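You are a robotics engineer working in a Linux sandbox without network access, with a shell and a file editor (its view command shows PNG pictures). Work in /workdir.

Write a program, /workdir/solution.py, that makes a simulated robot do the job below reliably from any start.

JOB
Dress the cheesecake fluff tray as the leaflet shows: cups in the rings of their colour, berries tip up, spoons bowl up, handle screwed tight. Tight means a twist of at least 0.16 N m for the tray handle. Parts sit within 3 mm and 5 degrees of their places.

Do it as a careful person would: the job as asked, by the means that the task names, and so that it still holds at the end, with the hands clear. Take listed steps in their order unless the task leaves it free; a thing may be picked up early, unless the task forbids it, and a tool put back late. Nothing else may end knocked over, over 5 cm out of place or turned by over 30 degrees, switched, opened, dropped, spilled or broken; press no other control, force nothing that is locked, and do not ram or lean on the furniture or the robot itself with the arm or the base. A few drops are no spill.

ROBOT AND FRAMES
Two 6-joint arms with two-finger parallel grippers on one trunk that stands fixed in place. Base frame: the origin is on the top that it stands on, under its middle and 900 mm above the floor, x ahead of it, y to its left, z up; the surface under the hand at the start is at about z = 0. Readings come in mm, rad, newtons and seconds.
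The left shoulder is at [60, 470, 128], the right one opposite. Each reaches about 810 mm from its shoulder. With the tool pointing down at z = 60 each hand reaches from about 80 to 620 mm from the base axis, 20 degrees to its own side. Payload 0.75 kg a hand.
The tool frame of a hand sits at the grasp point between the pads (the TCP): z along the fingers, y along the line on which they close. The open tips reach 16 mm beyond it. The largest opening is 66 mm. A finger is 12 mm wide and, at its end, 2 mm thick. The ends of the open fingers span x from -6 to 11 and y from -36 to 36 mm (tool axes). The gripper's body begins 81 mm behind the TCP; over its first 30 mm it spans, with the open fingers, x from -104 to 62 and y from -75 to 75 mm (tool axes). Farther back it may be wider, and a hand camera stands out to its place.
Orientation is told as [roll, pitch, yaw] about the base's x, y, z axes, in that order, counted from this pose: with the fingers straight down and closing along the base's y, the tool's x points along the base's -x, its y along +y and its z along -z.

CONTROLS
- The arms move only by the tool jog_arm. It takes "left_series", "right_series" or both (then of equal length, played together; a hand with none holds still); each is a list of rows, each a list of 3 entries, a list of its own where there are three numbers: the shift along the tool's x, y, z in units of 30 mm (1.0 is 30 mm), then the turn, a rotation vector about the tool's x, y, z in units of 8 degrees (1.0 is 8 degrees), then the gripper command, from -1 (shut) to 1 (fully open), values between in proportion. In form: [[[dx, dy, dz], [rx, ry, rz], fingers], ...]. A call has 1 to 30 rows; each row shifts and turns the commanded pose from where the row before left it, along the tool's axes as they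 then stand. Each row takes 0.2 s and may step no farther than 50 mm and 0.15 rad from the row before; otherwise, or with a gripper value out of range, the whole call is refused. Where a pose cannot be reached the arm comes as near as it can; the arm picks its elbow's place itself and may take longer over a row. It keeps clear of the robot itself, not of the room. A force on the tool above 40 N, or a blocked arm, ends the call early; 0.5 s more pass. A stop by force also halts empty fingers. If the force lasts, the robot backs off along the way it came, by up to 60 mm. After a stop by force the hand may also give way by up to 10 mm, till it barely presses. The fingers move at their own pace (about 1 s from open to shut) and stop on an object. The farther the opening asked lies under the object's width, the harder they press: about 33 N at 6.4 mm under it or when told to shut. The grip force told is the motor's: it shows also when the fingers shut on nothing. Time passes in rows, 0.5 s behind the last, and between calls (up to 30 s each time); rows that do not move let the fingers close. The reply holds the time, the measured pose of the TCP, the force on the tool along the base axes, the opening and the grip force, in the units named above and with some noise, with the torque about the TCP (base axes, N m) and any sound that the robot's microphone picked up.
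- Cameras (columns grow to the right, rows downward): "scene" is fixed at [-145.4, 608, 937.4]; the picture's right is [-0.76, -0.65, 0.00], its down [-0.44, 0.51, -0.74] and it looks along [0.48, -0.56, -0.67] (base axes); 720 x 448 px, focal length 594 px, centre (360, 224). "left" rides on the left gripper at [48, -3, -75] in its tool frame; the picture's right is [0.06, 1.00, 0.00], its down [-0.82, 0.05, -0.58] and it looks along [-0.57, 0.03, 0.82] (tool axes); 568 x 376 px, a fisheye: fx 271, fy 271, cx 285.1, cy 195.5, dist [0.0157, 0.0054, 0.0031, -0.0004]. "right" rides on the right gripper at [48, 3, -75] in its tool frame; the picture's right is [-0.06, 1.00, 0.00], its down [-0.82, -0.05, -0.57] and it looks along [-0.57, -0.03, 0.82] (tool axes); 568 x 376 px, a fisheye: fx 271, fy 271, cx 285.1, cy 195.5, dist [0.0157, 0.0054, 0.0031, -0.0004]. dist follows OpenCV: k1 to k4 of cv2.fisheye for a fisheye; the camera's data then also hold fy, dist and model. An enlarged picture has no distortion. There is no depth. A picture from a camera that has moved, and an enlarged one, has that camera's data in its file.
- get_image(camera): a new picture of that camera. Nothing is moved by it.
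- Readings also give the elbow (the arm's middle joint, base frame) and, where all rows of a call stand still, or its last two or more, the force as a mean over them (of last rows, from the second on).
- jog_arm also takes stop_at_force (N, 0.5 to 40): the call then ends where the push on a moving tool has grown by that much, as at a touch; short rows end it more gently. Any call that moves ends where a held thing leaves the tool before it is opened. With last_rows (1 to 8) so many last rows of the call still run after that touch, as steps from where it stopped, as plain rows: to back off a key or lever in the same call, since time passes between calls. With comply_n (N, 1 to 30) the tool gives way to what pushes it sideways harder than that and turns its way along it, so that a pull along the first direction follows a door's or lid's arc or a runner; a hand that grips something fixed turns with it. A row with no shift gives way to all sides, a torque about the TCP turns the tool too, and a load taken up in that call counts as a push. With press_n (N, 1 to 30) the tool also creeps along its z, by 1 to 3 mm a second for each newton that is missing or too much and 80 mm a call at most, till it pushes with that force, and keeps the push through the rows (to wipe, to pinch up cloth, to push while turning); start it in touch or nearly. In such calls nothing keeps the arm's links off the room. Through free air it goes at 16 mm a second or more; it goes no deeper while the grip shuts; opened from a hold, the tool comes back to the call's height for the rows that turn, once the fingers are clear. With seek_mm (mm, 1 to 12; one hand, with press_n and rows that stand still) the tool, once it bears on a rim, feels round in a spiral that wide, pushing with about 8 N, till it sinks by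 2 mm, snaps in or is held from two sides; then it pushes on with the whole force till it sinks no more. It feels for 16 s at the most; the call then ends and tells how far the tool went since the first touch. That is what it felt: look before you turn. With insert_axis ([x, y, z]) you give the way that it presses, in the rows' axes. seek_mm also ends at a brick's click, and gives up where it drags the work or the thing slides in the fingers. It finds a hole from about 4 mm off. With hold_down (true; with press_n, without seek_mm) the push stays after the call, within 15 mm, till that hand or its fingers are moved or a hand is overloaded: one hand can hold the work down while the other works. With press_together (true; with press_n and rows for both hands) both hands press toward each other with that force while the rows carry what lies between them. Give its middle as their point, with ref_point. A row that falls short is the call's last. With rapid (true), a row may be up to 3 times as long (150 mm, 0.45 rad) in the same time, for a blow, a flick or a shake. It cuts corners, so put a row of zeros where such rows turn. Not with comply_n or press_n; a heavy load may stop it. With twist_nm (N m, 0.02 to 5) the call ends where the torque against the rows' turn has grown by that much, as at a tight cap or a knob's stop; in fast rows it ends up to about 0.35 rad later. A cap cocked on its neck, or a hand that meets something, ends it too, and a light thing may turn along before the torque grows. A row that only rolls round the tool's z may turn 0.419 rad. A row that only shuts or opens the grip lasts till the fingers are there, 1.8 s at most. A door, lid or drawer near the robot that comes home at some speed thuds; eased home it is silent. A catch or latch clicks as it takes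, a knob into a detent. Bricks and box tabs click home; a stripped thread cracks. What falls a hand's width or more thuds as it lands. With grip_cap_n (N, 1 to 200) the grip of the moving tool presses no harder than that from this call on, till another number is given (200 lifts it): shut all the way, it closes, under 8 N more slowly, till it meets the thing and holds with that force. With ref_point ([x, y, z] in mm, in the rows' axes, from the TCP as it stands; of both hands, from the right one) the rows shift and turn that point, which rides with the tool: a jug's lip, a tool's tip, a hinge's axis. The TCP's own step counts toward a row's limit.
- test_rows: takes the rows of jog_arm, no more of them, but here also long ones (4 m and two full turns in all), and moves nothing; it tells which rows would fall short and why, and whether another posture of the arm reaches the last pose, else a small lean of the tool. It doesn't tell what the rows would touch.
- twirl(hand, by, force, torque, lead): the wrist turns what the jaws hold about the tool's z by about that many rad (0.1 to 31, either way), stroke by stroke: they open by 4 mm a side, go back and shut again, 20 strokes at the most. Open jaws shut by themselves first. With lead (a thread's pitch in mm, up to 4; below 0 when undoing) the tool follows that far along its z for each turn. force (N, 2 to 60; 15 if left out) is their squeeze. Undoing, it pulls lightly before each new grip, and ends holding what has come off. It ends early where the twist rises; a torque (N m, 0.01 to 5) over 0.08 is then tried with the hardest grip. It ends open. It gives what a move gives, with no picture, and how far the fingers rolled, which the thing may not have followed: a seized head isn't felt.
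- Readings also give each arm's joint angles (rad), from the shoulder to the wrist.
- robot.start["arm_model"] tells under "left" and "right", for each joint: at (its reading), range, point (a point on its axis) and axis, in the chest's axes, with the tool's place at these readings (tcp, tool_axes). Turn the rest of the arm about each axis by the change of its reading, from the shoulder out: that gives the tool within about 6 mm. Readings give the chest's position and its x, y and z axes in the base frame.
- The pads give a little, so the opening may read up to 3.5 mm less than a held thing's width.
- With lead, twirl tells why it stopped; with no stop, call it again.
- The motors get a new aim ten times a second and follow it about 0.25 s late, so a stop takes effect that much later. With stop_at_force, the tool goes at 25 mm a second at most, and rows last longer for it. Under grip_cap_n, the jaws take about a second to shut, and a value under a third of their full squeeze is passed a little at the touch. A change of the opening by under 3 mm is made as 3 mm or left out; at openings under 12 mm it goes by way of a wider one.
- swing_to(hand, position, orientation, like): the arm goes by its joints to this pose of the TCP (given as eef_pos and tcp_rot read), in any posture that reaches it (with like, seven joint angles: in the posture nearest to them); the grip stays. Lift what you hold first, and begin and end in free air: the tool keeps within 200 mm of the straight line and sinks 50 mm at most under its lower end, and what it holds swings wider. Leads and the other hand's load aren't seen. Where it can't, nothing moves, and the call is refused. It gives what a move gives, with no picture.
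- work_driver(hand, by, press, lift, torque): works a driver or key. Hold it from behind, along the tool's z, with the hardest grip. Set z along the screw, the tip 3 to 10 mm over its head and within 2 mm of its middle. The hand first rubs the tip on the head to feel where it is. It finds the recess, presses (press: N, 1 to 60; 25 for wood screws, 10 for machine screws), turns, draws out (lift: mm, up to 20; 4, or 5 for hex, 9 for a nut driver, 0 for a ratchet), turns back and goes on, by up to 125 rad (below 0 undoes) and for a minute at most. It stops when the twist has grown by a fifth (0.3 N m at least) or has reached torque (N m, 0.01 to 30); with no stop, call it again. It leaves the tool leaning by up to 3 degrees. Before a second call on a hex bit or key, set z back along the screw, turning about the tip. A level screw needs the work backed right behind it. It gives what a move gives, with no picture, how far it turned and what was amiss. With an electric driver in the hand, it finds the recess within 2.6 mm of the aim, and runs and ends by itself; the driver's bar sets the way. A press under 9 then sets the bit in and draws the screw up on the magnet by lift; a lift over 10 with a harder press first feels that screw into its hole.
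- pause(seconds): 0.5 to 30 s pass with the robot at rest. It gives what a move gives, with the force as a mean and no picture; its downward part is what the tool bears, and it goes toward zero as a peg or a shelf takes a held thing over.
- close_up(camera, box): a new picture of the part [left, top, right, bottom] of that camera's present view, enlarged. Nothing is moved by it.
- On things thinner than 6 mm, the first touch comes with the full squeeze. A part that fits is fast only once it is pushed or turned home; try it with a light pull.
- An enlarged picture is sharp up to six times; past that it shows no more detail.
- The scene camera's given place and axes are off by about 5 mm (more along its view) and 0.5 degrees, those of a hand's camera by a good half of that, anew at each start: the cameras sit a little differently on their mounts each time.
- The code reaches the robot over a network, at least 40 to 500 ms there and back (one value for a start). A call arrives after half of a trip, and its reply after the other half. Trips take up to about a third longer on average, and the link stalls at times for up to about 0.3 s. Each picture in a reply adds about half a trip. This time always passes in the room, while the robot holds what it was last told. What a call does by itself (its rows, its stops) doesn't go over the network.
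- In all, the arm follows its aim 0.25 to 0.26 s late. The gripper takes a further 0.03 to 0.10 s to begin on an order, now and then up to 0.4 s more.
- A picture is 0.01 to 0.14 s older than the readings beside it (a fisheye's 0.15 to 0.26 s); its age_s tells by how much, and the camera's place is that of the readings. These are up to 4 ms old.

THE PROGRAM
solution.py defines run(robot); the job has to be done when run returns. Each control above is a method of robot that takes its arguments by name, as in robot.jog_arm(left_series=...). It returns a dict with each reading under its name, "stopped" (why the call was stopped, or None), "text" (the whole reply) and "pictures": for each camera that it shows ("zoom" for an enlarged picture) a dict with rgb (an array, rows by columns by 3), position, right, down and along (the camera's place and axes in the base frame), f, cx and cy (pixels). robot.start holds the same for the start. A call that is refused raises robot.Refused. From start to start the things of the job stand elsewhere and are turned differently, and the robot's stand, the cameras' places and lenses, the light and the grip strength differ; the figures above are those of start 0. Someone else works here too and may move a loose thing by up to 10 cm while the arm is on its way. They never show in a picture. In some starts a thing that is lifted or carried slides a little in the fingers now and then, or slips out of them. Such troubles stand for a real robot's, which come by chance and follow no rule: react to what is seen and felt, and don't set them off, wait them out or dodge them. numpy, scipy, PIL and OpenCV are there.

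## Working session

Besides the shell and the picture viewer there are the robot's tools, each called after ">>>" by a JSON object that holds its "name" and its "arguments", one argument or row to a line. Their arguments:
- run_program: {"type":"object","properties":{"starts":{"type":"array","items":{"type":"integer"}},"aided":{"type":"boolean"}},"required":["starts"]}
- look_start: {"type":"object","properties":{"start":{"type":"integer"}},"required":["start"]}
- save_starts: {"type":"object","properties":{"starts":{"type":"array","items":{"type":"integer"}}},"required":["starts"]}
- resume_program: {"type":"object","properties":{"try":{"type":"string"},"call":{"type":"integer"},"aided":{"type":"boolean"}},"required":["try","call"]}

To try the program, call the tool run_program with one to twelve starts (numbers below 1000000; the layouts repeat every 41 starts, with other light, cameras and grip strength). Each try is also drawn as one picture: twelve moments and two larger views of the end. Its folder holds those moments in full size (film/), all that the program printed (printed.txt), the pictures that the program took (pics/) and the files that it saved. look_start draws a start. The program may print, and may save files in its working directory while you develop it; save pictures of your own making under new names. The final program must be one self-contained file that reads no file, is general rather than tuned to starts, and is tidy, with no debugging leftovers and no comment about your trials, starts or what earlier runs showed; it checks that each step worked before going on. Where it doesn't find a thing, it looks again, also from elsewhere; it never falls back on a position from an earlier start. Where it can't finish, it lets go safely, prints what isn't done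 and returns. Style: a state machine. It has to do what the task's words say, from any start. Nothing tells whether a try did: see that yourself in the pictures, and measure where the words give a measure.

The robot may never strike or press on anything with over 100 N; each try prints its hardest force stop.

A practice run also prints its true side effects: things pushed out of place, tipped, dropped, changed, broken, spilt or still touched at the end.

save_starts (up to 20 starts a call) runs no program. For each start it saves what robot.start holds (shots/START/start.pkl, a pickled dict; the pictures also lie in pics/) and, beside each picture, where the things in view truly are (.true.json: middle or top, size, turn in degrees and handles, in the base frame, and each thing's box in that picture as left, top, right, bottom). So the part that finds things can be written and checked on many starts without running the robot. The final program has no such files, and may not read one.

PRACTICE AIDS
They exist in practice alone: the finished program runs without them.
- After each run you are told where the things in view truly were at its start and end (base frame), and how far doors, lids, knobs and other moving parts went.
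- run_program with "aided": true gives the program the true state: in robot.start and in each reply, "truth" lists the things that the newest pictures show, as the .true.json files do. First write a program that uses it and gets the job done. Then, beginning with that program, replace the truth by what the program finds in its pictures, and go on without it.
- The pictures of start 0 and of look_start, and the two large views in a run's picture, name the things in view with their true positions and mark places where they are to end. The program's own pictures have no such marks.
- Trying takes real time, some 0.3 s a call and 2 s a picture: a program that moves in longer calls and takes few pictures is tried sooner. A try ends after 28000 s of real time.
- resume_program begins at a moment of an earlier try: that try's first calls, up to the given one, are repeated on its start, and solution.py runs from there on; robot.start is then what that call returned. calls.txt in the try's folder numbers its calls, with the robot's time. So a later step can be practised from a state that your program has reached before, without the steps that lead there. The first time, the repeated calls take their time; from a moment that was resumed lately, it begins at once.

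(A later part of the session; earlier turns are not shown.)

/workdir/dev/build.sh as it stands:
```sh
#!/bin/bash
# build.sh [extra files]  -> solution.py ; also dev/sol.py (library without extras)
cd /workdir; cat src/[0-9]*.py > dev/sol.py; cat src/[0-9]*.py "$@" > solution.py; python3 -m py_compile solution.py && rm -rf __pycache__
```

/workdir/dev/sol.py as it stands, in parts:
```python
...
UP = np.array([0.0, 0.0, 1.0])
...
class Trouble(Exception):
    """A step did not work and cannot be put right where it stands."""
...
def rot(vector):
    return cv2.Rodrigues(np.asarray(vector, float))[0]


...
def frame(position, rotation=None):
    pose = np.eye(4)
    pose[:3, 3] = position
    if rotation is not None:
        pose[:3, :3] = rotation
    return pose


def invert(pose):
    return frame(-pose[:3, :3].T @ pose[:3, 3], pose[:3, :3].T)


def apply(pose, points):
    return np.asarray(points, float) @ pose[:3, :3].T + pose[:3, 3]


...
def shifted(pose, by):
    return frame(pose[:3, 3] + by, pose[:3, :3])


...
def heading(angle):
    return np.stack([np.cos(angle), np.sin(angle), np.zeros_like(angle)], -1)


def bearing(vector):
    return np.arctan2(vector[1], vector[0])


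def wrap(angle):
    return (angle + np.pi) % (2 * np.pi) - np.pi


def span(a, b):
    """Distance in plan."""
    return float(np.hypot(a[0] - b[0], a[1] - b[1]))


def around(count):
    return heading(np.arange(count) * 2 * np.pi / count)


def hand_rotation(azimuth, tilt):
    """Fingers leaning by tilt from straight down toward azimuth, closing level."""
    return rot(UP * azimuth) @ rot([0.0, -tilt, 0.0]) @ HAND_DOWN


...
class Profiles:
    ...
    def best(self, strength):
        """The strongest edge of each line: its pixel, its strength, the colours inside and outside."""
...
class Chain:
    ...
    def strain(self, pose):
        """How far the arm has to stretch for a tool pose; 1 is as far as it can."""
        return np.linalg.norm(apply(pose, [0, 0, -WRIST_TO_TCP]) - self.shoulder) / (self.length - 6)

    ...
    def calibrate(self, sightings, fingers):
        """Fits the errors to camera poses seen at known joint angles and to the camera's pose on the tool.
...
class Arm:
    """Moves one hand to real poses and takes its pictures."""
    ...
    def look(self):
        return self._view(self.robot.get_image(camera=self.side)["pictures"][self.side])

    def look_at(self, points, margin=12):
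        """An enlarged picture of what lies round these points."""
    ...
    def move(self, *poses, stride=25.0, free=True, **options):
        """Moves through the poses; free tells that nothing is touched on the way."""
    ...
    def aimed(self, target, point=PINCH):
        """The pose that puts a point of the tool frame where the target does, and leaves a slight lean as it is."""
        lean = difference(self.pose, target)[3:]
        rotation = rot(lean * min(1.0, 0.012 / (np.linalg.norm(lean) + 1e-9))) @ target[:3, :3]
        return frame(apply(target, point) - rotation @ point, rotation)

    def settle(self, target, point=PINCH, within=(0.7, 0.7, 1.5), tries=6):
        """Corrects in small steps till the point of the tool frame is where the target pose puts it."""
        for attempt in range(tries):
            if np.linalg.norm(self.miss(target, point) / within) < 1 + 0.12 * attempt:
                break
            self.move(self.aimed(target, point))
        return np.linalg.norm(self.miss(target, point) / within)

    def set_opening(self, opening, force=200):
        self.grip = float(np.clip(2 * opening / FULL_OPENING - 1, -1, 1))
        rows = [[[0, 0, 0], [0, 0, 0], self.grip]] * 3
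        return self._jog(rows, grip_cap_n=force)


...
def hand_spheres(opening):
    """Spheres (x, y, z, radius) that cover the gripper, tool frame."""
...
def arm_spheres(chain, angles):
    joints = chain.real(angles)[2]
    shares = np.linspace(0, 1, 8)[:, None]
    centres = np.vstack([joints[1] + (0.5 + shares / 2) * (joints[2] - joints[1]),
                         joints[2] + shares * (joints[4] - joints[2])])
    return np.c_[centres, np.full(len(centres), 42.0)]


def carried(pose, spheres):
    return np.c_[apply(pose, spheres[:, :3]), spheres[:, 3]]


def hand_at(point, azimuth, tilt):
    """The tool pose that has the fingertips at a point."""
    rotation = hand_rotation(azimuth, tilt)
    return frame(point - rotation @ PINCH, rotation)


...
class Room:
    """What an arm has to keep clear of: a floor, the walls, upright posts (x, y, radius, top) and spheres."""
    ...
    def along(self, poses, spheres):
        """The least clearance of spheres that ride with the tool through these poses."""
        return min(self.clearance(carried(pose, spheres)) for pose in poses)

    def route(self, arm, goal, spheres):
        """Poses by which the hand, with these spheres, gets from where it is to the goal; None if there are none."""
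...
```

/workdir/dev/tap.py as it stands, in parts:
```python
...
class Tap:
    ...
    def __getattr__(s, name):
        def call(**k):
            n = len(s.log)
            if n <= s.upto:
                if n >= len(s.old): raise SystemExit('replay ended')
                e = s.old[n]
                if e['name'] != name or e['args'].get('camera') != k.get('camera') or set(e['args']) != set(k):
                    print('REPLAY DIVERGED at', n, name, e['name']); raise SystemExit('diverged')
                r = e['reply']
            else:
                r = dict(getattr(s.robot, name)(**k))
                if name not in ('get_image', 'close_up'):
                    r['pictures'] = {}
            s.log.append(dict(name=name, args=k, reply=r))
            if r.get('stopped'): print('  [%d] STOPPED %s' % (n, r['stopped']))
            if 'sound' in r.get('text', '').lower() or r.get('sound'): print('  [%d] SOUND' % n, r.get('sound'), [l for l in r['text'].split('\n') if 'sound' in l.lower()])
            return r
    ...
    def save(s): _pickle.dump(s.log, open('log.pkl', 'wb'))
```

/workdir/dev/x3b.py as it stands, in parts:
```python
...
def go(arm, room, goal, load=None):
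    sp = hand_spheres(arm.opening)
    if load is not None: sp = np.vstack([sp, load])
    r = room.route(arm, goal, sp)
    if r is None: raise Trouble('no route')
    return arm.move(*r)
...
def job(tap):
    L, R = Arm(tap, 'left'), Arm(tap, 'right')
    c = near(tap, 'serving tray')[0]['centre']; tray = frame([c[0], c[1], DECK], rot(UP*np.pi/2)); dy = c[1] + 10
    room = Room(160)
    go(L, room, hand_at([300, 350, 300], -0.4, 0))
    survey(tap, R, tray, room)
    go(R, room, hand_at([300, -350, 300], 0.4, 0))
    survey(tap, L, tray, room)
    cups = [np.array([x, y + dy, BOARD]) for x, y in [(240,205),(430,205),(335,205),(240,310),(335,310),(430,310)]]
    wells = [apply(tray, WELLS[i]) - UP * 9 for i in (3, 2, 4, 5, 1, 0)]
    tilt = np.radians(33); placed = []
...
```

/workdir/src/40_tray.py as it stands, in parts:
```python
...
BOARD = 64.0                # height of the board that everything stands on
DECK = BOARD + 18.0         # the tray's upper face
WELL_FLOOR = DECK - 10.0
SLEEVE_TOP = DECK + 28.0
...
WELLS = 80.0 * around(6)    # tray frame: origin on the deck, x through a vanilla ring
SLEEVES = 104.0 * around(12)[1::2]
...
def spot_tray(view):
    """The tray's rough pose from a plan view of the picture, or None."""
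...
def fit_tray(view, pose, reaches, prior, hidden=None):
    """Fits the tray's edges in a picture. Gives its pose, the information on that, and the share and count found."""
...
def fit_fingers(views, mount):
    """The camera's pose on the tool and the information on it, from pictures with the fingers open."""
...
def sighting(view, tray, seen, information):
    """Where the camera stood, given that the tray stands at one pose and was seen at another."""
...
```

```bash
cd /workdir && sed -i 's/^WELL_FLOOR = DECK - 10.0/WELL_FLOOR = DECK - 9.0/' src/40_tray.py && cat > dev/o1.py <<'E'

def truth(tap):
    for e in reversed(tap.log):
        if e['reply'].get('truth') and e['name'] in ('get_image', 'close_up', 'start'): return e['reply']['truth']
def near(tap, name, p=None, far=30):
    for e in reversed(tap.log):
        t = [x for x in (e['reply'].get('truth') or []) if name in x['name']]
        if t:
            if p is None: return t
            b = min(t, key=lambda x: span(x['centre'], p))
            if span(b['centre'], p) < far: return b
def go(arm, room, goal, load=None):
    sp = hand_spheres(arm.opening)
    if load is not None: sp = np.vstack([sp, load])
    r = room.route(arm, goal, sp)
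    if r is None: raise Trouble('no route')
    return arm.move(*r)
def body(a): return np.vstack([carried(a.pose, hand_spheres(a.opening)), arm_spheres(a.chain, a.angles)])
KEPT = []
def keep(tap, tag, v, **info):
    KEPT.append(dict(tag=tag, n=tap.n, side=v.arm.side, angles=v.angles, pose=v.pose, hand=v.hand, opening=v.opening, **info)); return v
def survey(tap, arm, tray, room):
    sg = 1 if arm.side == 'left' else -1
    c = tray[:3, 3]; views = []; out = []
    for az, tilt, back, z in [(0,0,0,250),(90,0,40,220),(55,15,60,220),(90,30,50,200),(30,30,40,200),(55,45,20,190),(140,0,0,220),(200,-25,0,240),(120,0,20,220),(55,20,70,260)]:
        a = np.radians(-sg * az)
        goal = frame(np.array([c[0]-20, c[1]+sg*50, z]) - heading(a) * back, hand_rotation(a, np.radians(tilt)))
        try: go(arm, room, goal)
        except Trouble as e: out.append('skip'); continue
        v = keep(tap, 'survey', arm.look()); views.append(v)
        p = spot_tray(v)
        if p is None: out.append('none'); continue
        k = np.round(wrap(bearing(tray[:3,0]) - bearing(p[:3,0])) / (np.pi/3)); p = p @ frame([0,0,0], rot(UP*k*np.pi/3))
        p, I, share, n = fit_tray(v, p, (12,8,4,2,2), [15,15,15,.1,.1,.1])
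        if share > 0.4: arm.sightings.append(sighting(v, tray, p, I))
        m = arm.chain.calibrate(arm.sightings, None); out.append('%.2f' % share)
    arm.fingers = fit_fingers(views, arm.chain.mount)
    print(arm.side, *out, arm.fingers is not None, arm.chain.calibrate(arm.sightings, arm.fingers).round(1))
def overview(tap, arm, c, room):
    sg = 1 if arm.side == 'left' else -1
    for x, y, az, tilt in [(290, 240, 0, -10), (400, 240, 0, -10), (400, 330, 0, -10), (290, 330, 0, -10)]:
        try: go(arm, room, frame([x, c[1] + sg * y, 320], hand_rotation(np.radians(az), np.radians(tilt))))
        except Trouble as e: print('skip over', x, y); continue
        keep(tap, 'over', arm.look())
        if sg < 0 and x == 400: keep(tap, 'overz', arm.look_at([[435, c[1] - 180, 90], [435, c[1] - 360, 90]], 25))
def posture(arm, room, point, opening, tilt, rise):
    sp = hand_spheres(opening); radial = bearing(point - arm.chain.shoulder); best = (-1e9,)
    for d in np.radians(np.arange(-80, 81, 8)):
        pose = hand_at(point, radial + d, tilt)
        gap = room.along([pose, shifted(pose, UP*12), shifted(pose, UP*25)], sp); strain = arm.chain.strain(shifted(pose, UP*rise))
        score = min(gap, 9) - 100 * max(0, strain - 0.94) - 1.5 * abs(d)
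        if score > best[0]: best = (score, radial + d, gap, strain)
    return best[1]
def job(tap):
    L, R = Arm(tap, 'left'), Arm(tap, 'right')
    c = near(tap, 'serving tray')[0]['centre']; tray = frame([c[0], c[1], DECK], rot(UP*np.pi/2)); dy = c[1] + 10
    room = Room(160, [[220, -355 + dy, 15, 208]])
    go(L, room, hand_at([300, 350, 300], -0.4, 0))
    survey(tap, R, tray, room); overview(tap, R, c, room)
    go(R, room, hand_at([300, -350, 300], 0.4, 0))
    survey(tap, L, tray, room); overview(tap, L, c, room)
    tap.cal = dict(left=L.chain.errors, right=R.chain.errors, tray=tray)
    cups = [np.array([x, y + dy, BOARD]) for x, y in [(240,205),(430,205),(335,205),(240,310),(335,310),(430,310)]]
    wells = [apply(tray, WELLS[i]) - UP * 9 for i in (3, 2, 4, 5, 1, 0)]
    tilt = np.radians(33); placed = []
    fixed = [[*apply(tray, s)[:2], 8, SLEEVE_TOP] for s in SLEEVES] + [[c[0], c[1], 120, DECK], [c[0], c[1], 5, 98]] + [[220, -355 + dy, 15, 208]]
    rack = [np.array([435, -364 + 34*i + dy, BOARD]) for i in range(6)]
    posts = lambda l, r=28, h=67: [[p[0], p[1], r, p[2] + h] for p in l]
    for i in range(6):
      try:
        cup, well = cups[i], wells[i]
        for k in range(3):
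            room = Room(BOARD, fixed + posts(cups[i:] + placed) + posts(rack, 11, 104))
            az = bearing(cup - L.chain.shoulder)
            go(L, room, hand_at(cup + UP*100 - heading(az)*20, az, tilt))
            keep(tap, 'cup hover', L.look(), at=cup); tap.get_image(camera='scene')
            t = [x for x in truth(tap) if 'cup' in x['name'] and not any(span(x['centre'], p) < 5 for p in cups[i+1:] + placed)]
            if len(t) != 1 or span(t[0]['centre'], cup) < 2: break
            print('CUP MOVED', tap.n, cup, t[0]['centre']); cup = cups[i] = np.array([*t[0]['centre'][:2], BOARD])
        grasp = hand_at(cup + UP*47, az, tilt)
        L.move(shifted(grasp, UP*35), grasp, stride=15); L.settle(grasp, within=(1,1,2)); keep(tap, 'cup at', L.look(), at=cup)
        held = invert(L.pose) @ frame(cup)
        L.set_opening(0, force=15)
        load = carried(held, np.array([[*(d*r + UP*z)[:3], 1] for d in around(12) for r, z in [(20,0),(28,28),(28,62)]]))
        L.move(shifted(grasp, UP*20), free=True); keep(tap, 'cup lifted', L.look(), held=held)
        room = Room(BOARD, fixed + posts(cups[i+1:] + placed) + posts(rack, 11, 104))
        az2 = bearing(well - L.chain.shoulder)
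        put = hand_at(well + UP*47, az2, tilt); put = shifted(put, well - apply(put @ held, [0,0,0])); pt = held[:3, 3]
        go(L, room, shifted(put, UP*45), load); keep(tap, 'cup over', L.look(), held=held, at=well)
        L.move(L.aimed(shifted(put, UP*15), pt), stride=12); L.settle(shifted(put, UP*15), pt, (0.8, 0.8, 3)); keep(tap, 'cup low', L.look(), held=held, at=well)
        L.move(L.aimed(shifted(put, -UP*2), pt), stride=5, free=False)
        L.set_opening(65.9)
        L.move(shifted(put, UP*45), stride=15); keep(tap, 'cup left', L.look(), at=well)
        placed.append(well)
      except Trouble as e: print('cup', i, e); L.set_opening(65.9)
    go(L, Room(BOARD, fixed + posts(placed)), hand_at([325, 230 + dy, 230], -1.57, 0.2)); keep(tap, 'cups done', L.look())
    sleeves = [apply(tray, SLEEVES[i]) + UP*28 for i in (5, 0, 4, 1, 3, 2)]
    tilt = np.radians(46); az = np.pi/2; done = []
    R.set_opening(30)
    for i in range(6):
      try:
        sp, sl = rack[i], sleeves[i]
        room = Room(BOARD, fixed + posts(placed) + posts(rack[i:] + done, 11, 104))
        grasp = hand_at(sp + UP*62, az, tilt)
        go(R, room, hand_at(sp + [-45, -30, 105], np.radians(35), np.radians(25))); keep(tap, 'spoon side', R.look_at([sp, sp + UP*104], 25), at=sp)
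        go(R, room, shifted(grasp, [0, -35, 20])); keep(tap, 'spoon hover', R.look_at([sp, sp + UP*104]), at=sp)
        R.move(grasp, stride=12); R.settle(grasp)
        held = invert(R.pose) @ frame(sp); pt = held[:3, 3]
        R.set_opening(0)
        R.move(R.aimed(shifted(grasp, UP*45)), stride=10); keep(tap, 'spoon lifted', R.look_at([sp + UP*40, sp + UP*110]), held=held)
        load = carried(held, np.array([[0, 0, z, 5 if z < 70 else 10] for z in range(4, 100, 10)]))
        room = Room(BOARD, fixed + posts(placed) + posts(rack[i+1:] + done, 11, 104) + posts(rack, 9, 26))
        put = shifted(grasp, sl - apply(grasp, pt))
        go(R, room, shifted(put, UP*42), load); keep(tap, 'spoon over', R.look_at([sl + UP*35, sl + UP*110]), held=held, at=sl); keep(tap, 'spoon overL', L.look_at([sl, sl + UP*140]), held=R.pose @ held, at=sl)
        R.move(R.aimed(shifted(put, UP*8), pt), stride=12); R.settle(shifted(put, UP*8), pt, (0.6, 0.6, 2.5))
        keep(tap, 'spoon low', R.look_at([sl - UP*10, sl + UP*70]), held=held, at=sl); keep(tap, 'spoon lowL', L.look_at([sl - UP*30, sl + UP*70]), held=R.pose @ held, at=sl)
        R.move(R.aimed(shifted(put, -UP*27), pt), stride=5, free=False)
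        R.set_opening(30)
        R.move(shifted(R.pose, [0, -35, 25]), stride=15); keep(tap, 'spoon left', R.look_at([sl - UP*10, sl + UP*80]), at=sl)
        done.append(sl - UP*27.5)
      except Trouble as e: print('spoon', i, e); R.set_opening(30)
    keep(tap, 'spoons done', L.look_at([tray[:3, 3] + d for d in around(8) * 125 + UP * 30]))
    berries = [np.array([x, y + dy, BOARD]) for x, y in [(345,-210.5),(283,-210),(345,-272),(283,-272),(345,-334),(283,-334)]]
    fixed = fixed + posts(done, 11, 104) + posts(rack, 9, 26); tilt = np.radians(38); put_b = []
    R.set_opening(42)
    for i in range(len(placed)):
      try:
        b, cup = berries[i], placed[-1 - i]; dish = cup + UP*60.5
        others = fixed + posts(berries[i+1:] + put_b, 15, 33)
        room = Room(BOARD, others + posts(placed) + posts([b], 15, 33))
        az = posture(R, Room(BOARD, others + posts(placed)), b + UP*16, 42, tilt, 50)
        az2 = posture(R, Room(BOARD, others + posts([p for p in placed if p is not cup])), dish + UP*16, 38, tilt, 65)
        grasp = hand_at(b + UP*16, az, tilt)
        go(R, room, shifted(grasp, UP*40 - heading(az)*20)); keep(tap, 'berry hover', R.look(), at=b)
        R.move(shifted(grasp, UP*20), grasp, stride=10); R.settle(grasp)
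        held = invert(R.pose) @ frame(b); pt = held[:3, 3]
        R.set_opening(0, force=5)
        R.move(R.aimed(shifted(grasp, UP*30)), stride=10); keep(tap, 'berry lifted', R.look(), held=held)
        load = carried(held, np.array([[0, 0, 14, 15], [0, 0, 24, 9]]))
        room = Room(BOARD, others + posts(placed))
        put = hand_at(dish + UP*16, az2, tilt); put = shifted(put, dish - apply(put, pt))
        go(R, room, shifted(put, UP*30), load); keep(tap, 'berry over', R.look(), held=held, at=dish)
        R.move(R.aimed(shifted(put, UP*8), pt), stride=12); R.settle(shifted(put, UP*8), pt, (0.7, 0.7, 2.5))
        R.move(R.aimed(shifted(put, -UP*0.5), pt), stride=4, free=False); keep(tap, 'berry down', R.look(), held=held, at=dish)
        R.set_opening(38)
        R.move(shifted(R.pose, UP*35), stride=15); R.set_opening(42); keep(tap, 'berry left', R.look(), at=dish)
        put_b.append(dish)
      except Trouble as e: print('berry', i, e); R.set_opening(42)
    fixed = fixed + posts(placed) + posts(put_b, 15, 33)
    h = np.array([220, -355 + dy, BOARD]); tilt = np.radians(27); az = bearing(h - R.chain.shoulder)
    grasp = hand_at(h + UP*124, az, tilt)
    go(R, Room(BOARD, fixed), shifted(grasp, UP*50 - heading(az)*15)); keep(tap, 'handle hover', R.look_at([h, h + UP*144], 30), at=h)
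    R.move(shifted(grasp, UP*25), grasp, stride=10); R.settle(grasp, within=(.5,.5,1))
    held = invert(R.pose) @ frame(h); pt = held[:3, 3]
    R.set_opening(0, force=20)
    R.move(R.aimed(shifted(grasp, UP*30)), stride=10); keep(tap, 'handle lifted', R.look_at([h + UP*30, h + UP*170], 20), held=held)
    fixed = [f for f in fixed if f[3] != 208]
    load = carried(held, np.array([[0, 0, z, 9] for z in range(8, 110, 10)]))
    top = tray[:3, 3] + UP*16
    az2 = bearing(top - R.chain.shoulder)
    put = hand_at(top + UP*124, az2, tilt); put = shifted(put, top - apply(put, pt))
    go(L, Room(BOARD, fixed), hand_at([385, 140 + dy, 215], -2.0, 0.15))
    room = Room(BOARD, fixed, body(L))
    go(R, room, shifted(put, UP*25), load)
    R.move(R.aimed(shifted(put, UP*6), pt), stride=12); R.settle(shifted(put, UP*6), pt, (0.5, 0.5, 2.5))
    keep(tap, 'handle low', R.look_at([top - UP*15, top + UP*130]), held=held); keep(tap, 'handle lowL', L.look_at([top - UP*15, top + UP*50]), held=R.pose @ held)
    for dz in (0, -4):
        R.move(R.aimed(shifted(put, UP*dz), pt), stride=3, free=False)
    keep(tap, 'handle downL', L.look_at([top - UP*15, top + UP*50]), held=R.pose @ held)
    R.set_opening(40); keep(tap, 'handle free', R.look_at([top - UP*15, top + UP*130]))
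def run(robot):
    tap = Tap(robot); tap.cal = None
    try: job(tap)
    except BaseException: print(_tb.format_exc())
    tap.save(); _pickle.dump((KEPT, tap.cal), open('kept.pkl', 'wb'))
E
bash dev/build.sh dev/tap.py dev/o1.py
```

```text
(no output)
```

>>> {"name": "run_program", "arguments": {
  "starts": [2,4,8,9],
  "aided": true
}}

```text
start 2: the program ran to its end; ended at 604 s after 421 calls; force stops 0; side effects: none; picture: runs/019_start2/film.png
truly, at the start (base frame, mm): round serving tray middle [325.0, 40.0, 87.0], turned -90.0 degrees; vanilla fluff cup middle [430.0, 360.0, 98.0], turned -90.0 degrees; strawberry fluff cup middle [335.0, 255.0, 98.0], turned -90.0 degrees; cocoa fluff cup middle [240.0, 360.0, 98.0], turned -90.0 degrees; vanilla fluff cup middle [240.0, 255.0, 98.0], turned -90.0 degrees; strawberry fluff cup middle [335.0, 360.0, 98.0], turned -90.0 degrees; cocoa fluff cup middle [430.0, 255.0, 98.0], turned -90.0 degrees; tasting spoon middle [435.0, -144.0, 116.0], turned -90.0 degrees; tasting spoon middle [435.0, -178.0, 116.0], turned -90.0 degrees; tasting spoon middle [435.0, -212.0, 116.0], turned -90.0 degrees; tasting spoon middle [435.0, -246.0, 116.0], turned -90.0 degrees; tasting spoon middle [435.0, -280.0, 116.0], turned -90.0 degrees; tasting spoon middle [435.0, -314.0, 116.0], turned -90.0 degrees; garnish berry middle [345.0, -161.0, 81.0], turned -90.0 degrees; garnish berry middle [346.0, -222.0, 81.0], turned -20.0 degrees; garnish berry middle [345.0, -284.0, 81.0], turned 50.0 degrees
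truly, at the end (base frame, mm): round serving tray middle [337.0, 55.0, 87.0], turned -86.0 degrees; vanilla fluff cup middle [332.0, 136.0, 107.0], turned -123.0 degrees; strawberry fluff cup middle [408.0, 20.0, 107.0], turned -100.0 degrees; cocoa fluff cup middle [403.0, 100.0, 107.0], turned -105.0 degrees; vanilla fluff cup middle [342.0, -25.0, 107.0], turned -98.0 degrees; strawberry fluff cup middle [265.0, 91.0, 107.0], turned -129.0 degrees; cocoa fluff cup middle [270.0, 10.0, 107.0], turned -124.0 degrees; tasting spoon middle [459.0, -119.0, 116.0], turned -86.0 degrees; tasting spoon middle [467.0, -155.0, 115.0], turned -85.0 degrees; tasting spoon middle [468.0, -186.0, 115.0], turned -52.0 degrees; tasting spoon middle [472.0, -223.0, 115.0], turned -86.0 degrees; tasting spoon middle [474.0, -257.0, 115.0], turned -85.0 degrees; tasting spoon middle [476.0, -290.0, 115.0], turned -84.0 degrees; garnish berry middle [370.0, -143.0, 81.0], turned -86.0 degrees; garnish berry middle [374.0, -205.0, 81.0], turned -16.0 degrees; garnish berry middle [377.0, -266.0, 81.0], turned 54.0 degrees
right skip 0.87 0.84 0.86 0.86 none 0.82 0.86 0.84 0.93 True [0.8 0.8 0.8 0.5 1.3 1.2 0.8 0.6]
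skip over 400 240
left 0.89 0.79 0.87 0.65 0.90 none 0.84 0.86 0.76 0.96 True [0.9 0.8 0.7 0.7 0.9 0.5 0.8 0.3 0.6]
spoon 0 no route

start 4: the program ran to its end; ended at 622 s after 430 calls; force stops 0; side effects: none; picture: runs/019_start4/film.png
truly, at the start (base frame, mm): round serving tray middle [325.0, -10.0, 87.0], turned -90.0 degrees; vanilla fluff cup middle [430.0, 310.0, 98.0], turned -90.0 degrees; strawberry fluff cup middle [335.0, 205.0, 98.0], turned -90.0 degrees; cocoa fluff cup middle [240.0, 310.0, 98.0], turned -90.0 degrees; vanilla fluff cup middle [240.0, 205.0, 98.0], turned -90.0 degrees; strawberry fluff cup middle [335.0, 310.0, 98.0], turned -90.0 degrees; cocoa fluff cup middle [430.0, 205.0, 98.0], turned -90.0 degrees; tasting spoon middle [435.0, -194.0, 116.0], turned -90.0 degrees; tasting spoon middle [435.0, -228.0, 116.0], turned -90.0 degrees; tasting spoon middle [435.0, -262.0, 116.0], turned -90.0 degrees; tasting spoon middle [435.0, -296.0, 116.0], turned -90.0 degrees; tasting spoon middle [435.0, -330.0, 116.0], turned -90.0 degrees; tasting spoon middle [435.0, -364.0, 116.0], turned -90.0 degrees; garnish berry middle [345.0, -210.0, 81.0], turned -90.0 degrees; garnish berry middle [346.0, -272.0, 81.0], turned -20.0 degrees; garnish berry middle [345.0, -333.0, 81.0], turned 50.0 degrees
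truly, at the end (base frame, mm): round serving tray middle [324.0, -10.0, 87.0], turned -90.0 degrees; vanilla fluff cup middle [325.0, 69.0, 107.0], turned -123.0 degrees; strawberry fluff cup middle [394.0, -51.0, 107.0], turned -104.0 degrees; cocoa fluff cup middle [394.0, 29.0, 107.0], turned -101.0 degrees; vanilla fluff cup middle [-19.0, 119.0, 34.0], turned 67.0 degrees; strawberry fluff cup middle [238.0, 488.0, 27.0], turned 107.0 degrees; cocoa fluff cup middle [438.0, 113.0, 98.0], turned -81.0 degrees; tasting spoon middle [273.0, -99.0, 134.0], turned -90.0 degrees; tasting spoon middle [376.0, -99.0, 134.0], turned -90.0 degrees; tasting spoon middle [220.0, -13.0, 134.0], turned -89.0 degrees; tasting spoon middle [429.0, -10.0, 134.0], turned -89.0 degrees; tasting spoon middle [272.0, 82.0, 134.0], turned -90.0 degrees; tasting spoon middle [375.0, 79.0, 134.0], turned -90.0 degrees; garnish berry middle [325.0, 70.0, 150.0], turned -11.0 degrees; garnish berry middle [395.0, 30.0, 150.0], turned 2.0 degrees; garnish berry middle [255.0, -51.0, 90.0], turned 80.0 degrees
right 0.91 0.86 0.86 0.88 0.89 0.92 0.83 0.87 0.84 0.94 True [1.  0.5 1.1 0.8 0.8 0.6 1.2 1.1 0.9 1.2]
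skip over 400 240
left 0.83 0.73 0.80 0.57 0.81 none 0.80 0.81 0.75 0.89 True [0.6 0.8 0.7 0.6 0.8 0.9 1.3 0.8 0.4]
skip over 400 240
  [64] STOPPED stopped in row 14 (left hand): the held thing left the tool; the commanded pose is now the measured one

start 8: the program ran to its end; ended at 700 s after 423 calls; force stops 0; side effects: none; picture: runs/019_start8/film.png
truly, at the start (base frame, mm): round serving tray middle [325.0, -10.0, 87.0], turned -90.0 degrees; vanilla fluff cup middle [430.0, 310.0, 98.0], turned -90.0 degrees; strawberry fluff cup middle [335.0, 205.0, 98.0], turned -90.0 degrees; cocoa fluff cup middle [240.0, 310.0, 98.0], turned -90.0 degrees; vanilla fluff cup middle [240.0, 205.0, 98.0], turned -90.0 degrees; strawberry fluff cup middle [335.0, 310.0, 98.0], turned -90.0 degrees; cocoa fluff cup middle [430.0, 205.0, 98.0], turned -90.0 degrees; tasting spoon middle [435.0, -194.0, 116.0], turned -90.0 degrees; tasting spoon middle [435.0, -228.0, 116.0], turned -90.0 degrees; tasting spoon middle [435.0, -262.0, 116.0], turned -90.0 degrees; tasting spoon middle [435.0, -296.0, 116.0], turned -90.0 degrees; tasting spoon middle [435.0, -330.0, 116.0], turned -90.0 degrees; tasting spoon middle [435.0, -364.0, 116.0], turned -90.0 degrees; garnish berry middle [345.0, -211.0, 81.0], turned -90.0 degrees; garnish berry middle [345.0, -272.0, 81.0], turned -20.0 degrees; garnish berry middle [345.0, -334.0, 81.0], turned 50.0 degrees
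truly, at the end (base frame, mm): round serving tray middle [325.0, -10.0, 87.0], turned -90.0 degrees; vanilla fluff cup middle [324.0, 71.0, 107.0], turned -123.0 degrees; strawberry fluff cup middle [394.0, -49.0, 107.0], turned -104.0 degrees; cocoa fluff cup middle [395.0, 30.0, 107.0], turned -102.0 degrees; vanilla fluff cup middle [325.0, -91.0, 107.0], turned -99.0 degrees; strawberry fluff cup middle [255.0, 29.0, 107.0], turned -126.0 degrees; cocoa fluff cup middle [256.0, -50.0, 107.0], turned -124.0 degrees; tasting spoon middle [273.0, -99.0, 134.0], turned -89.0 degrees; tasting spoon middle [377.0, -99.0, 134.0], turned -90.0 degrees; tasting spoon middle [221.0, -9.0, 134.0], turned -89.0 degrees; tasting spoon middle [429.0, -9.0, 134.0], turned -90.0 degrees; tasting spoon middle [273.0, 81.0, 134.0], turned -89.0 degrees; tasting spoon middle [376.0, 80.0, 134.0], turned -90.0 degrees; garnish berry middle [326.0, 70.0, 150.0], turned -10.0 degrees; garnish berry middle [395.0, 30.0, 150.0], turned 2.0 degrees; garnish berry middle [255.0, -49.0, 150.0], turned 74.0 degrees
right 0.92 0.87 0.86 0.87 0.91 0.91 0.86 0.87 0.86 0.95 True [1.2 0.3 1.2 0.6 0.5 0.9 0.6 0.8 1.2 0.8]
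skip over 400 240
left 0.84 0.52 0.58 0.28 0.73 0.63 0.66 0.75 0.31 0.62 True [0.6 0.6 1.2 1.  0.6 0.4 0.9 0.9]
skip over 400 240

start 9: the program ran to its end; ended at 583 s after 421 calls; force stops 0; side effects: none; picture: runs/019_start9/film.png
truly, at the start (base frame, mm): round serving tray middle [325.0, -10.0, 87.0], turned -90.0 degrees; vanilla fluff cup middle [430.0, 310.0, 98.0], turned -90.0 degrees; strawberry fluff cup middle [335.0, 205.0, 98.0], turned -90.0 degrees; cocoa fluff cup middle [240.0, 310.0, 98.0], turned -90.0 degrees; vanilla fluff cup middle [240.0, 205.0, 98.0], turned -90.0 degrees; strawberry fluff cup middle [335.0, 310.0, 98.0], turned -90.0 degrees; cocoa fluff cup middle [430.0, 205.0, 98.0], turned -90.0 degrees; tasting spoon middle [435.0, -194.0, 116.0], turned -90.0 degrees; tasting spoon middle [435.0, -228.0, 116.0], turned -90.0 degrees; tasting spoon middle [435.0, -262.0, 116.0], turned -90.0 degrees; tasting spoon middle [435.0, -296.0, 116.0], turned -90.0 degrees; tasting spoon middle [435.0, -330.0, 116.0], turned -90.0 degrees; tasting spoon middle [435.0, -364.0, 116.0], turned -90.0 degrees; garnish berry middle [345.0, -210.0, 81.0], turned -90.0 degrees; garnish berry middle [346.0, -272.0, 81.0], turned -20.0 degrees; garnish berry middle [345.0, -333.0, 81.0], turned 50.0 degrees
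truly, at the end (base frame, mm): round serving tray middle [325.0, -10.0, 87.0], turned -90.0 degrees; vanilla fluff cup middle [325.0, 71.0, 107.0], turned -124.0 degrees; strawberry fluff cup middle [394.0, -49.0, 107.0], turned -104.0 degrees; cocoa fluff cup middle [395.0, 30.0, 107.0], turned -102.0 degrees; vanilla fluff cup middle [325.0, -91.0, 107.0], turned -98.0 degrees; strawberry fluff cup middle [256.0, 30.0, 107.0], turned -126.0 degrees; cocoa fluff cup middle [256.0, -51.0, 107.0], turned -125.0 degrees; tasting spoon middle [272.0, -99.0, 134.0], turned -91.0 degrees; tasting spoon middle [376.0, -100.0, 134.0], turned -90.0 degrees; tasting spoon middle [218.0, -10.0, 134.0], turned -91.0 degrees; tasting spoon middle [428.0, -9.0, 134.0], turned -91.0 degrees; tasting spoon middle [272.0, 81.0, 134.0], turned -91.0 degrees; tasting spoon middle [376.0, 81.0, 134.0], turned -91.0 degrees; garnish berry middle [326.0, 70.0, 150.0], turned -12.0 degrees; garnish berry middle [394.0, 32.0, 150.0], turned 2.0 degrees; garnish berry middle [255.0, -49.0, 150.0], turned 73.0 degrees
right 0.90 0.87 0.85 0.86 0.88 0.88 0.86 0.86 0.86 0.96 True [1.1 1.2 0.7 1.1 1.1 0.7 1.  0.7 0.6 0.7]
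skip over 400 240
left 0.89 0.78 0.87 0.65 0.89 none 0.83 0.86 0.79 0.96 True [0.9 0.7 0.7 0.9 1.1 1.2 1.  1.  0.6]
skip over 400 240
```

```bash
cd /workdir && cat > dev/tl.py <<'E'
# timeline of truth changes
import sys,pickle,numpy as np
log=pickle.load(open('/workdir/runs/'+sys.argv[1]+'/log.pkl','rb'))
a,b=int(sys.argv[2]),int(sys.argv[3]); pat=sys.argv[4] if len(sys.argv)>4 else ''
last=set()
for i,e in enumerate(log[:b]):
    r=e['reply']; t=r.get('truth') or []
    cur={(x['name'][:9],tuple(int(c) for c in x['centre']),int(x['yaw']),x['tilt']) for x in t if pat in x['name']}
    new=cur-last; last|=cur
    if i>=a:
        s='%d %s %s t=%.1f'%(i,e['name'][:4],e['args'].get('camera') or [k[0]+str(len(v)) for k,v in e['args'].items() if 'series' in k],r.get('time',-1))
        if e['name']=='jog_arm':
            side='left' if 'left_series' in e['args'] else 'right'; s+=' %s w%.1f f%.1f'%(r[side+'_eef_pos'],r[side+'_width'],r[side+'_grip_force'])
        print(s,r.get('stopped') or '',sorted(new) if new else '')
E
python3 dev/tl.py 019_start2 1 75 | cut -c1-260
```

```text
1 jog_ ['l13'] t=3.2 [300.7, 351.3, 318.5] w66.0 f0.1  
2 jog_ ['r18'] t=7.5 [305.0, -48.6, 230.1] w66.0 f0.1  
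3 get_ right t=-1.0  
4 jog_ ['r9'] t=10.2 [272.0, -64.4, 223.6] w66.0 f0.1  
5 get_ right t=-1.0  
6 jog_ ['r9'] t=12.9 [307.6, -63.1, 206.9] w66.0 f0.1  
7 get_ right t=-1.0  
8 jog_ ['r13'] t=16.4 [272.3, -36.8, 198.8] w66.0 f0.2  
9 get_ right t=-1.0  
10 jog_ ['r8'] t=18.9 [299.3, -34.5, 189.6] w66.0 f0.1  
11 get_ right t=-1.0  
12 jog_ ['r19'] t=23.6 [307.3, -15.2, 223.4] w66.0 f0.1  
13 get_ right t=-1.0  
14 jog_ ['r14'] t=27.3 [306.6, -16.1, 238.4] w66.0 f0.0  
15 get_ right t=-1.0  
16 jog_ ['r17'] t=31.6 [316.7, -33.2, 222.4] w66.0 f0.0  
17 get_ right t=-1.0  
18 jog_ ['r14'] t=35.3 [265.3, -72.0, 263.7] w66.0 f0.1  
19 get_ right t=-1.0  
20 jog_ ['r13'] t=38.9 [289.4, -204.5, 325.2] w66.0 f0.0  
21 get_ right t=-1.0  
22 jog_ ['r8'] t=41.3 [400.4, -293.6, 323.3] w66.0 f0.1  
23 get_ right t=-1.0  
24 clos right t=-1.0  
25 jog_ ['r7'] t=43.7 [289.1, -292.3, 322.8] w66.0 f0.1  
26 get_ right t=-1.0  
27 jog_ ['r7'] t=45.8 [301.9, -349.2, 315.1] w66.0 f0.1  
28 jog_ ['l13'] t=49.1 [304.6, 86.8, 254.8] w66.0 f0.0  
29 get_ left t=-1.0  
30 jog_ ['l18'] t=53.6 [302.2, 129.4, 223.4] w66.0 f0.2  
31 get_ left t=-1.0  
32 jog_ ['l9'] t=56.3 [268.9, 140.0, 225.1] w66.0 f0.1  
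33 get_ left t=-1.0  
34 jog_ ['l9'] t=58.9 [305.2, 140.1, 204.6] w66.0 f0.0  
35 get_ left t=-1.0  
36 jog_ ['l13'] t=62.4 [267.4, 111.2, 203.0] w66.0 f0.1  
37 get_ left t=-1.0  
38 jog_ ['l8'] t=64.9 [294.1, 109.0, 194.3] w66.0 f0.0  
39 get_ left t=-1.0  
40 jog_ ['l19'] t=69.6 [303.2, 88.8, 223.0] w66.0 f0.1  
41 get_ left t=-1.0  
42 jog_ ['l14'] t=73.4 [302.0, 91.7, 240.3] w66.0 f0.0  
43 get_ left t=-1.0  
44 jog_ ['l17'] t=77.8 [312.0, 106.0, 223.4] w66.0 f0.0  
45 get_ left t=-1.0  
46 jog_ ['l14'] t=81.5 [261.9, 147.3, 262.2] w66.0 f0.0  
47 get_ left t=-1.0  
48 jog_ ['l13'] t=85.1 [287.8, 279.3, 321.8] w66.0 f0.1  
49 get_ left t=-1.0  
50 jog_ ['l7'] t=87.3 [399.7, 279.6, 322.2] w66.0 f0.2  
51 get_ left t=-1.0  
52 jog_ ['l6'] t=89.3 [399.4, 369.3, 320.2] w66.0 f0.1  
53 get_ left t=-1.0  
54 jog_ ['l7'] t=91.5 [288.9, 368.9, 320.7] w66.0 f0.0  
55 get_ left t=-1.0  
56 jog_ ['l14'] t=95.1 [221.8, 273.5, 180.0] w66.0 f0.0  
57 get_ left t=-1.0  
58 get_ scene t=-1.0  
59 jog_ ['l7'] t=97.7 [235.1, 257.5, 126.0] w66.0 f0.2  
60 jog_ ['l2'] t=98.8 [236.6, 258.6, 126.5] w66.0 f0.1  
61 get_ left t=-1.0  
62 jog_ ['l3'] t=100.8 [237.5, 259.0, 127.0] w55.1 f16.2  [('vanilla f', (241, 256, 98), -90, 0)]
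63 jog_ ['l3'] t=102.0 [236.5, 258.5, 145.6] w55.1 f15.7  [('vanilla f', (241, 256, 116), -89, 0)]
64 get_ left t=-1.0  
65 jog_ ['l18'] t=106.5 [321.6, -35.1, 180.8] w55.1 f15.9  [('vanilla f', (324, -40, 151), -102, 0)]
66 get_ left t=-1.0  
67 jog_ ['l5'] t=108.2 [323.2, -34.4, 150.1] w55.1 f15.6  [('vanilla f', (325, -39, 120), -102, 0)]
68 get_ left t=-1.0  [('vanilla f', (325, -39, 120), -102, 1)]
69 jog_ ['l5'] t=110.0 [323.9, -35.2, 136.6] w55.1 f16.5  [('vanilla f', (325, -40, 107), -102, 0)]
70 jog_ ['l3'] t=111.5 [323.7, -34.6, 135.1] w66.0 f0.0  
71 jog_ ['l6'] t=113.3 [322.2, -34.5, 183.7] w66.0 f0.0  
72 get_ left t=-1.0  
73 jog_ ['l15'] t=117.1 [408.7, 268.3, 180.1] w66.0 f0.0  
74 get_ left t=-1.0  
```

```bash
cd /workdir && python3 dev/tl.py 019_start4 52 100 | cut -c1-260; grep -i -n "sound\|thud" runs/019_start4/printed.txt | head; python3 - <<'E'
import pickle
log=pickle.load(open('/workdir/runs/019_start4/log.pkl','rb'))
print(log[64]['reply']['text']); print(log[65]['reply']['text'])
E
```

```text
52 jog_ ['l8'] t=92.3 [400.8, 321.8, 321.4] w66.0 f0.2  
53 get_ left t=-1.0  
54 jog_ ['l7'] t=94.5 [292.1, 322.4, 321.1] w66.0 f0.1  
55 get_ left t=-1.0  
56 jog_ ['l14'] t=98.2 [227.8, 229.1, 175.6] w66.0 f0.1  
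57 get_ left t=-1.0  
58 get_ scene t=-1.0  
59 jog_ ['l7'] t=100.7 [240.8, 210.7, 123.7] w66.0 f0.1  
60 get_ left t=-1.0  
61 jog_ ['l3'] t=102.5 [240.8, 210.8, 123.2] w54.7 f12.6  
62 jog_ ['l3'] t=103.7 [240.3, 212.4, 140.1] w54.7 f13.1  [('vanilla f', (240, 207, 114), -90, 1)]
63 get_ left t=-1.0  
64 jog_ ['l18'] t=108.1 [314.4, -38.2, 189.3] w10.4 f0.0 stopped in row 14 (left hand): the held thing left the tool; the commanded pose is now the measured one [('vanilla f', (248, 31, 106), -94, 70)]
65 get_ left t=-1.0  
66 jog_ ['l8'] t=110.7 [328.3, -84.7, 162.1] w0.2 f0.1  
67 jog_ ['l3'] t=112.0 [329.4, -85.9, 158.1] w0.2 f0.1  
68 jog_ ['l3'] t=113.2 [329.8, -85.0, 152.7] w0.2 f0.0  
69 jog_ ['l2'] t=114.2 [329.4, -84.2, 148.9] w0.2 f0.0  
70 jog_ ['l2'] t=115.2 [327.8, -83.6, 148.6] w0.2 f0.1  
71 get_ left t=-1.0  
72 jog_ ['l5'] t=117.1 [328.0, -84.8, 135.1] w0.2 f0.1  
73 jog_ ['l3'] t=119.1 [327.7, -85.0, 131.5] w66.0 f0.1  
74 jog_ ['l6'] t=121.0 [328.3, -84.5, 184.8] w66.0 f0.0  
75 get_ left t=-1.0  
76 jog_ ['l15'] t=124.8 [414.2, 219.7, 177.4] w66.0 f0.1  [('cocoa flu', (438, 113, 98), -81, 0)]
77 get_ left t=-1.0  
78 get_ scene t=-1.0  
79 jog_ ['l7'] t=127.3 [428.2, 207.6, 123.0] w66.0 f0.0  
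80 jog_ ['l2'] t=128.3 [428.6, 208.5, 122.2] w66.0 f0.1  
81 jog_ ['l2'] t=129.3 [428.3, 209.7, 122.2] w66.0 f0.0  
82 get_ left t=-1.0  
83 jog_ ['l3'] t=132.9 [428.1, 210.7, 121.9] w0.0 f6.5  
84 jog_ ['l3'] t=134.2 [428.5, 210.6, 142.1] w0.0 f6.2  
85 get_ left t=-1.0  
86 jog_ ['l18'] t=138.7 [258.2, -43.8, 178.1] w0.0 f5.6  
87 get_ left t=-1.0  
88 jog_ ['l5'] t=140.5 [257.8, -44.2, 148.7] w0.0 f6.1  
89 jog_ ['l2'] t=141.6 [257.9, -43.1, 147.6] w0.0 f6.3  
90 get_ left t=-1.0  
91 jog_ ['l5'] t=143.4 [258.2, -42.9, 132.4] w0.0 f6.7  
92 jog_ ['l3'] t=145.4 [258.4, -43.0, 130.1] w66.0 f0.1  
93 jog_ ['l6'] t=147.3 [258.7, -42.6, 178.0] w66.0 f0.1  
94 get_ left t=-1.0  
95 jog_ ['l14'] t=151.0 [320.3, 223.6, 176.3] w66.0 f0.1  
96 get_ left t=-1.0  
97 get_ scene t=-1.0  
98 jog_ ['l7'] t=153.4 [334.2, 209.8, 123.3] w66.0 f0.0  
99 get_ left t=-1.0  
time: 108.1
left_eef_pos: [314.4, -38.2, 189.3]
left_tcp_rot: [0.005, -0.558, -1.124]
left_contact_force: [0.8, -1.3, 0.9]
left_wrist_torque: [0.03, 0.07, 0.0]
left_width: 10.4
left_grip_force: 0.0
left_joint angles: [1.105, 0.37, 0.0, 1.293, 0.007, 0.922, -0.021]
left_elbow: [134.0, 324.0, 385.9]
right_eef_pos: [302.1, -354.2, 314.8]
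right_tcp_rot: [0.003, 0.016, 0.468]
right_contact_force: [0.9, 1.4, 1.5]
right_wrist_torque: [-0.06, 0.12, -0.01]
right_width: 66.0
right_grip_force: 0.2
right_joint angles: [0.445, -0.251, 0.0, 1.548, 0.003, 1.861, -0.023]
right_elbow: [44.9, -476.9, 432.9]
left joints allow a turn about the tool's z of: [2.967, -2.967]
chest position: [0.0, -0.0, 128.0]
chest axes: [[1.0, 0.0, 0.0], [0.0, 1.0, 0.0], [0.0, 0.0, 1.0]]
stopped in row 14 (left hand): the held thing left the tool; the commanded pose is now the measured one
taken
```

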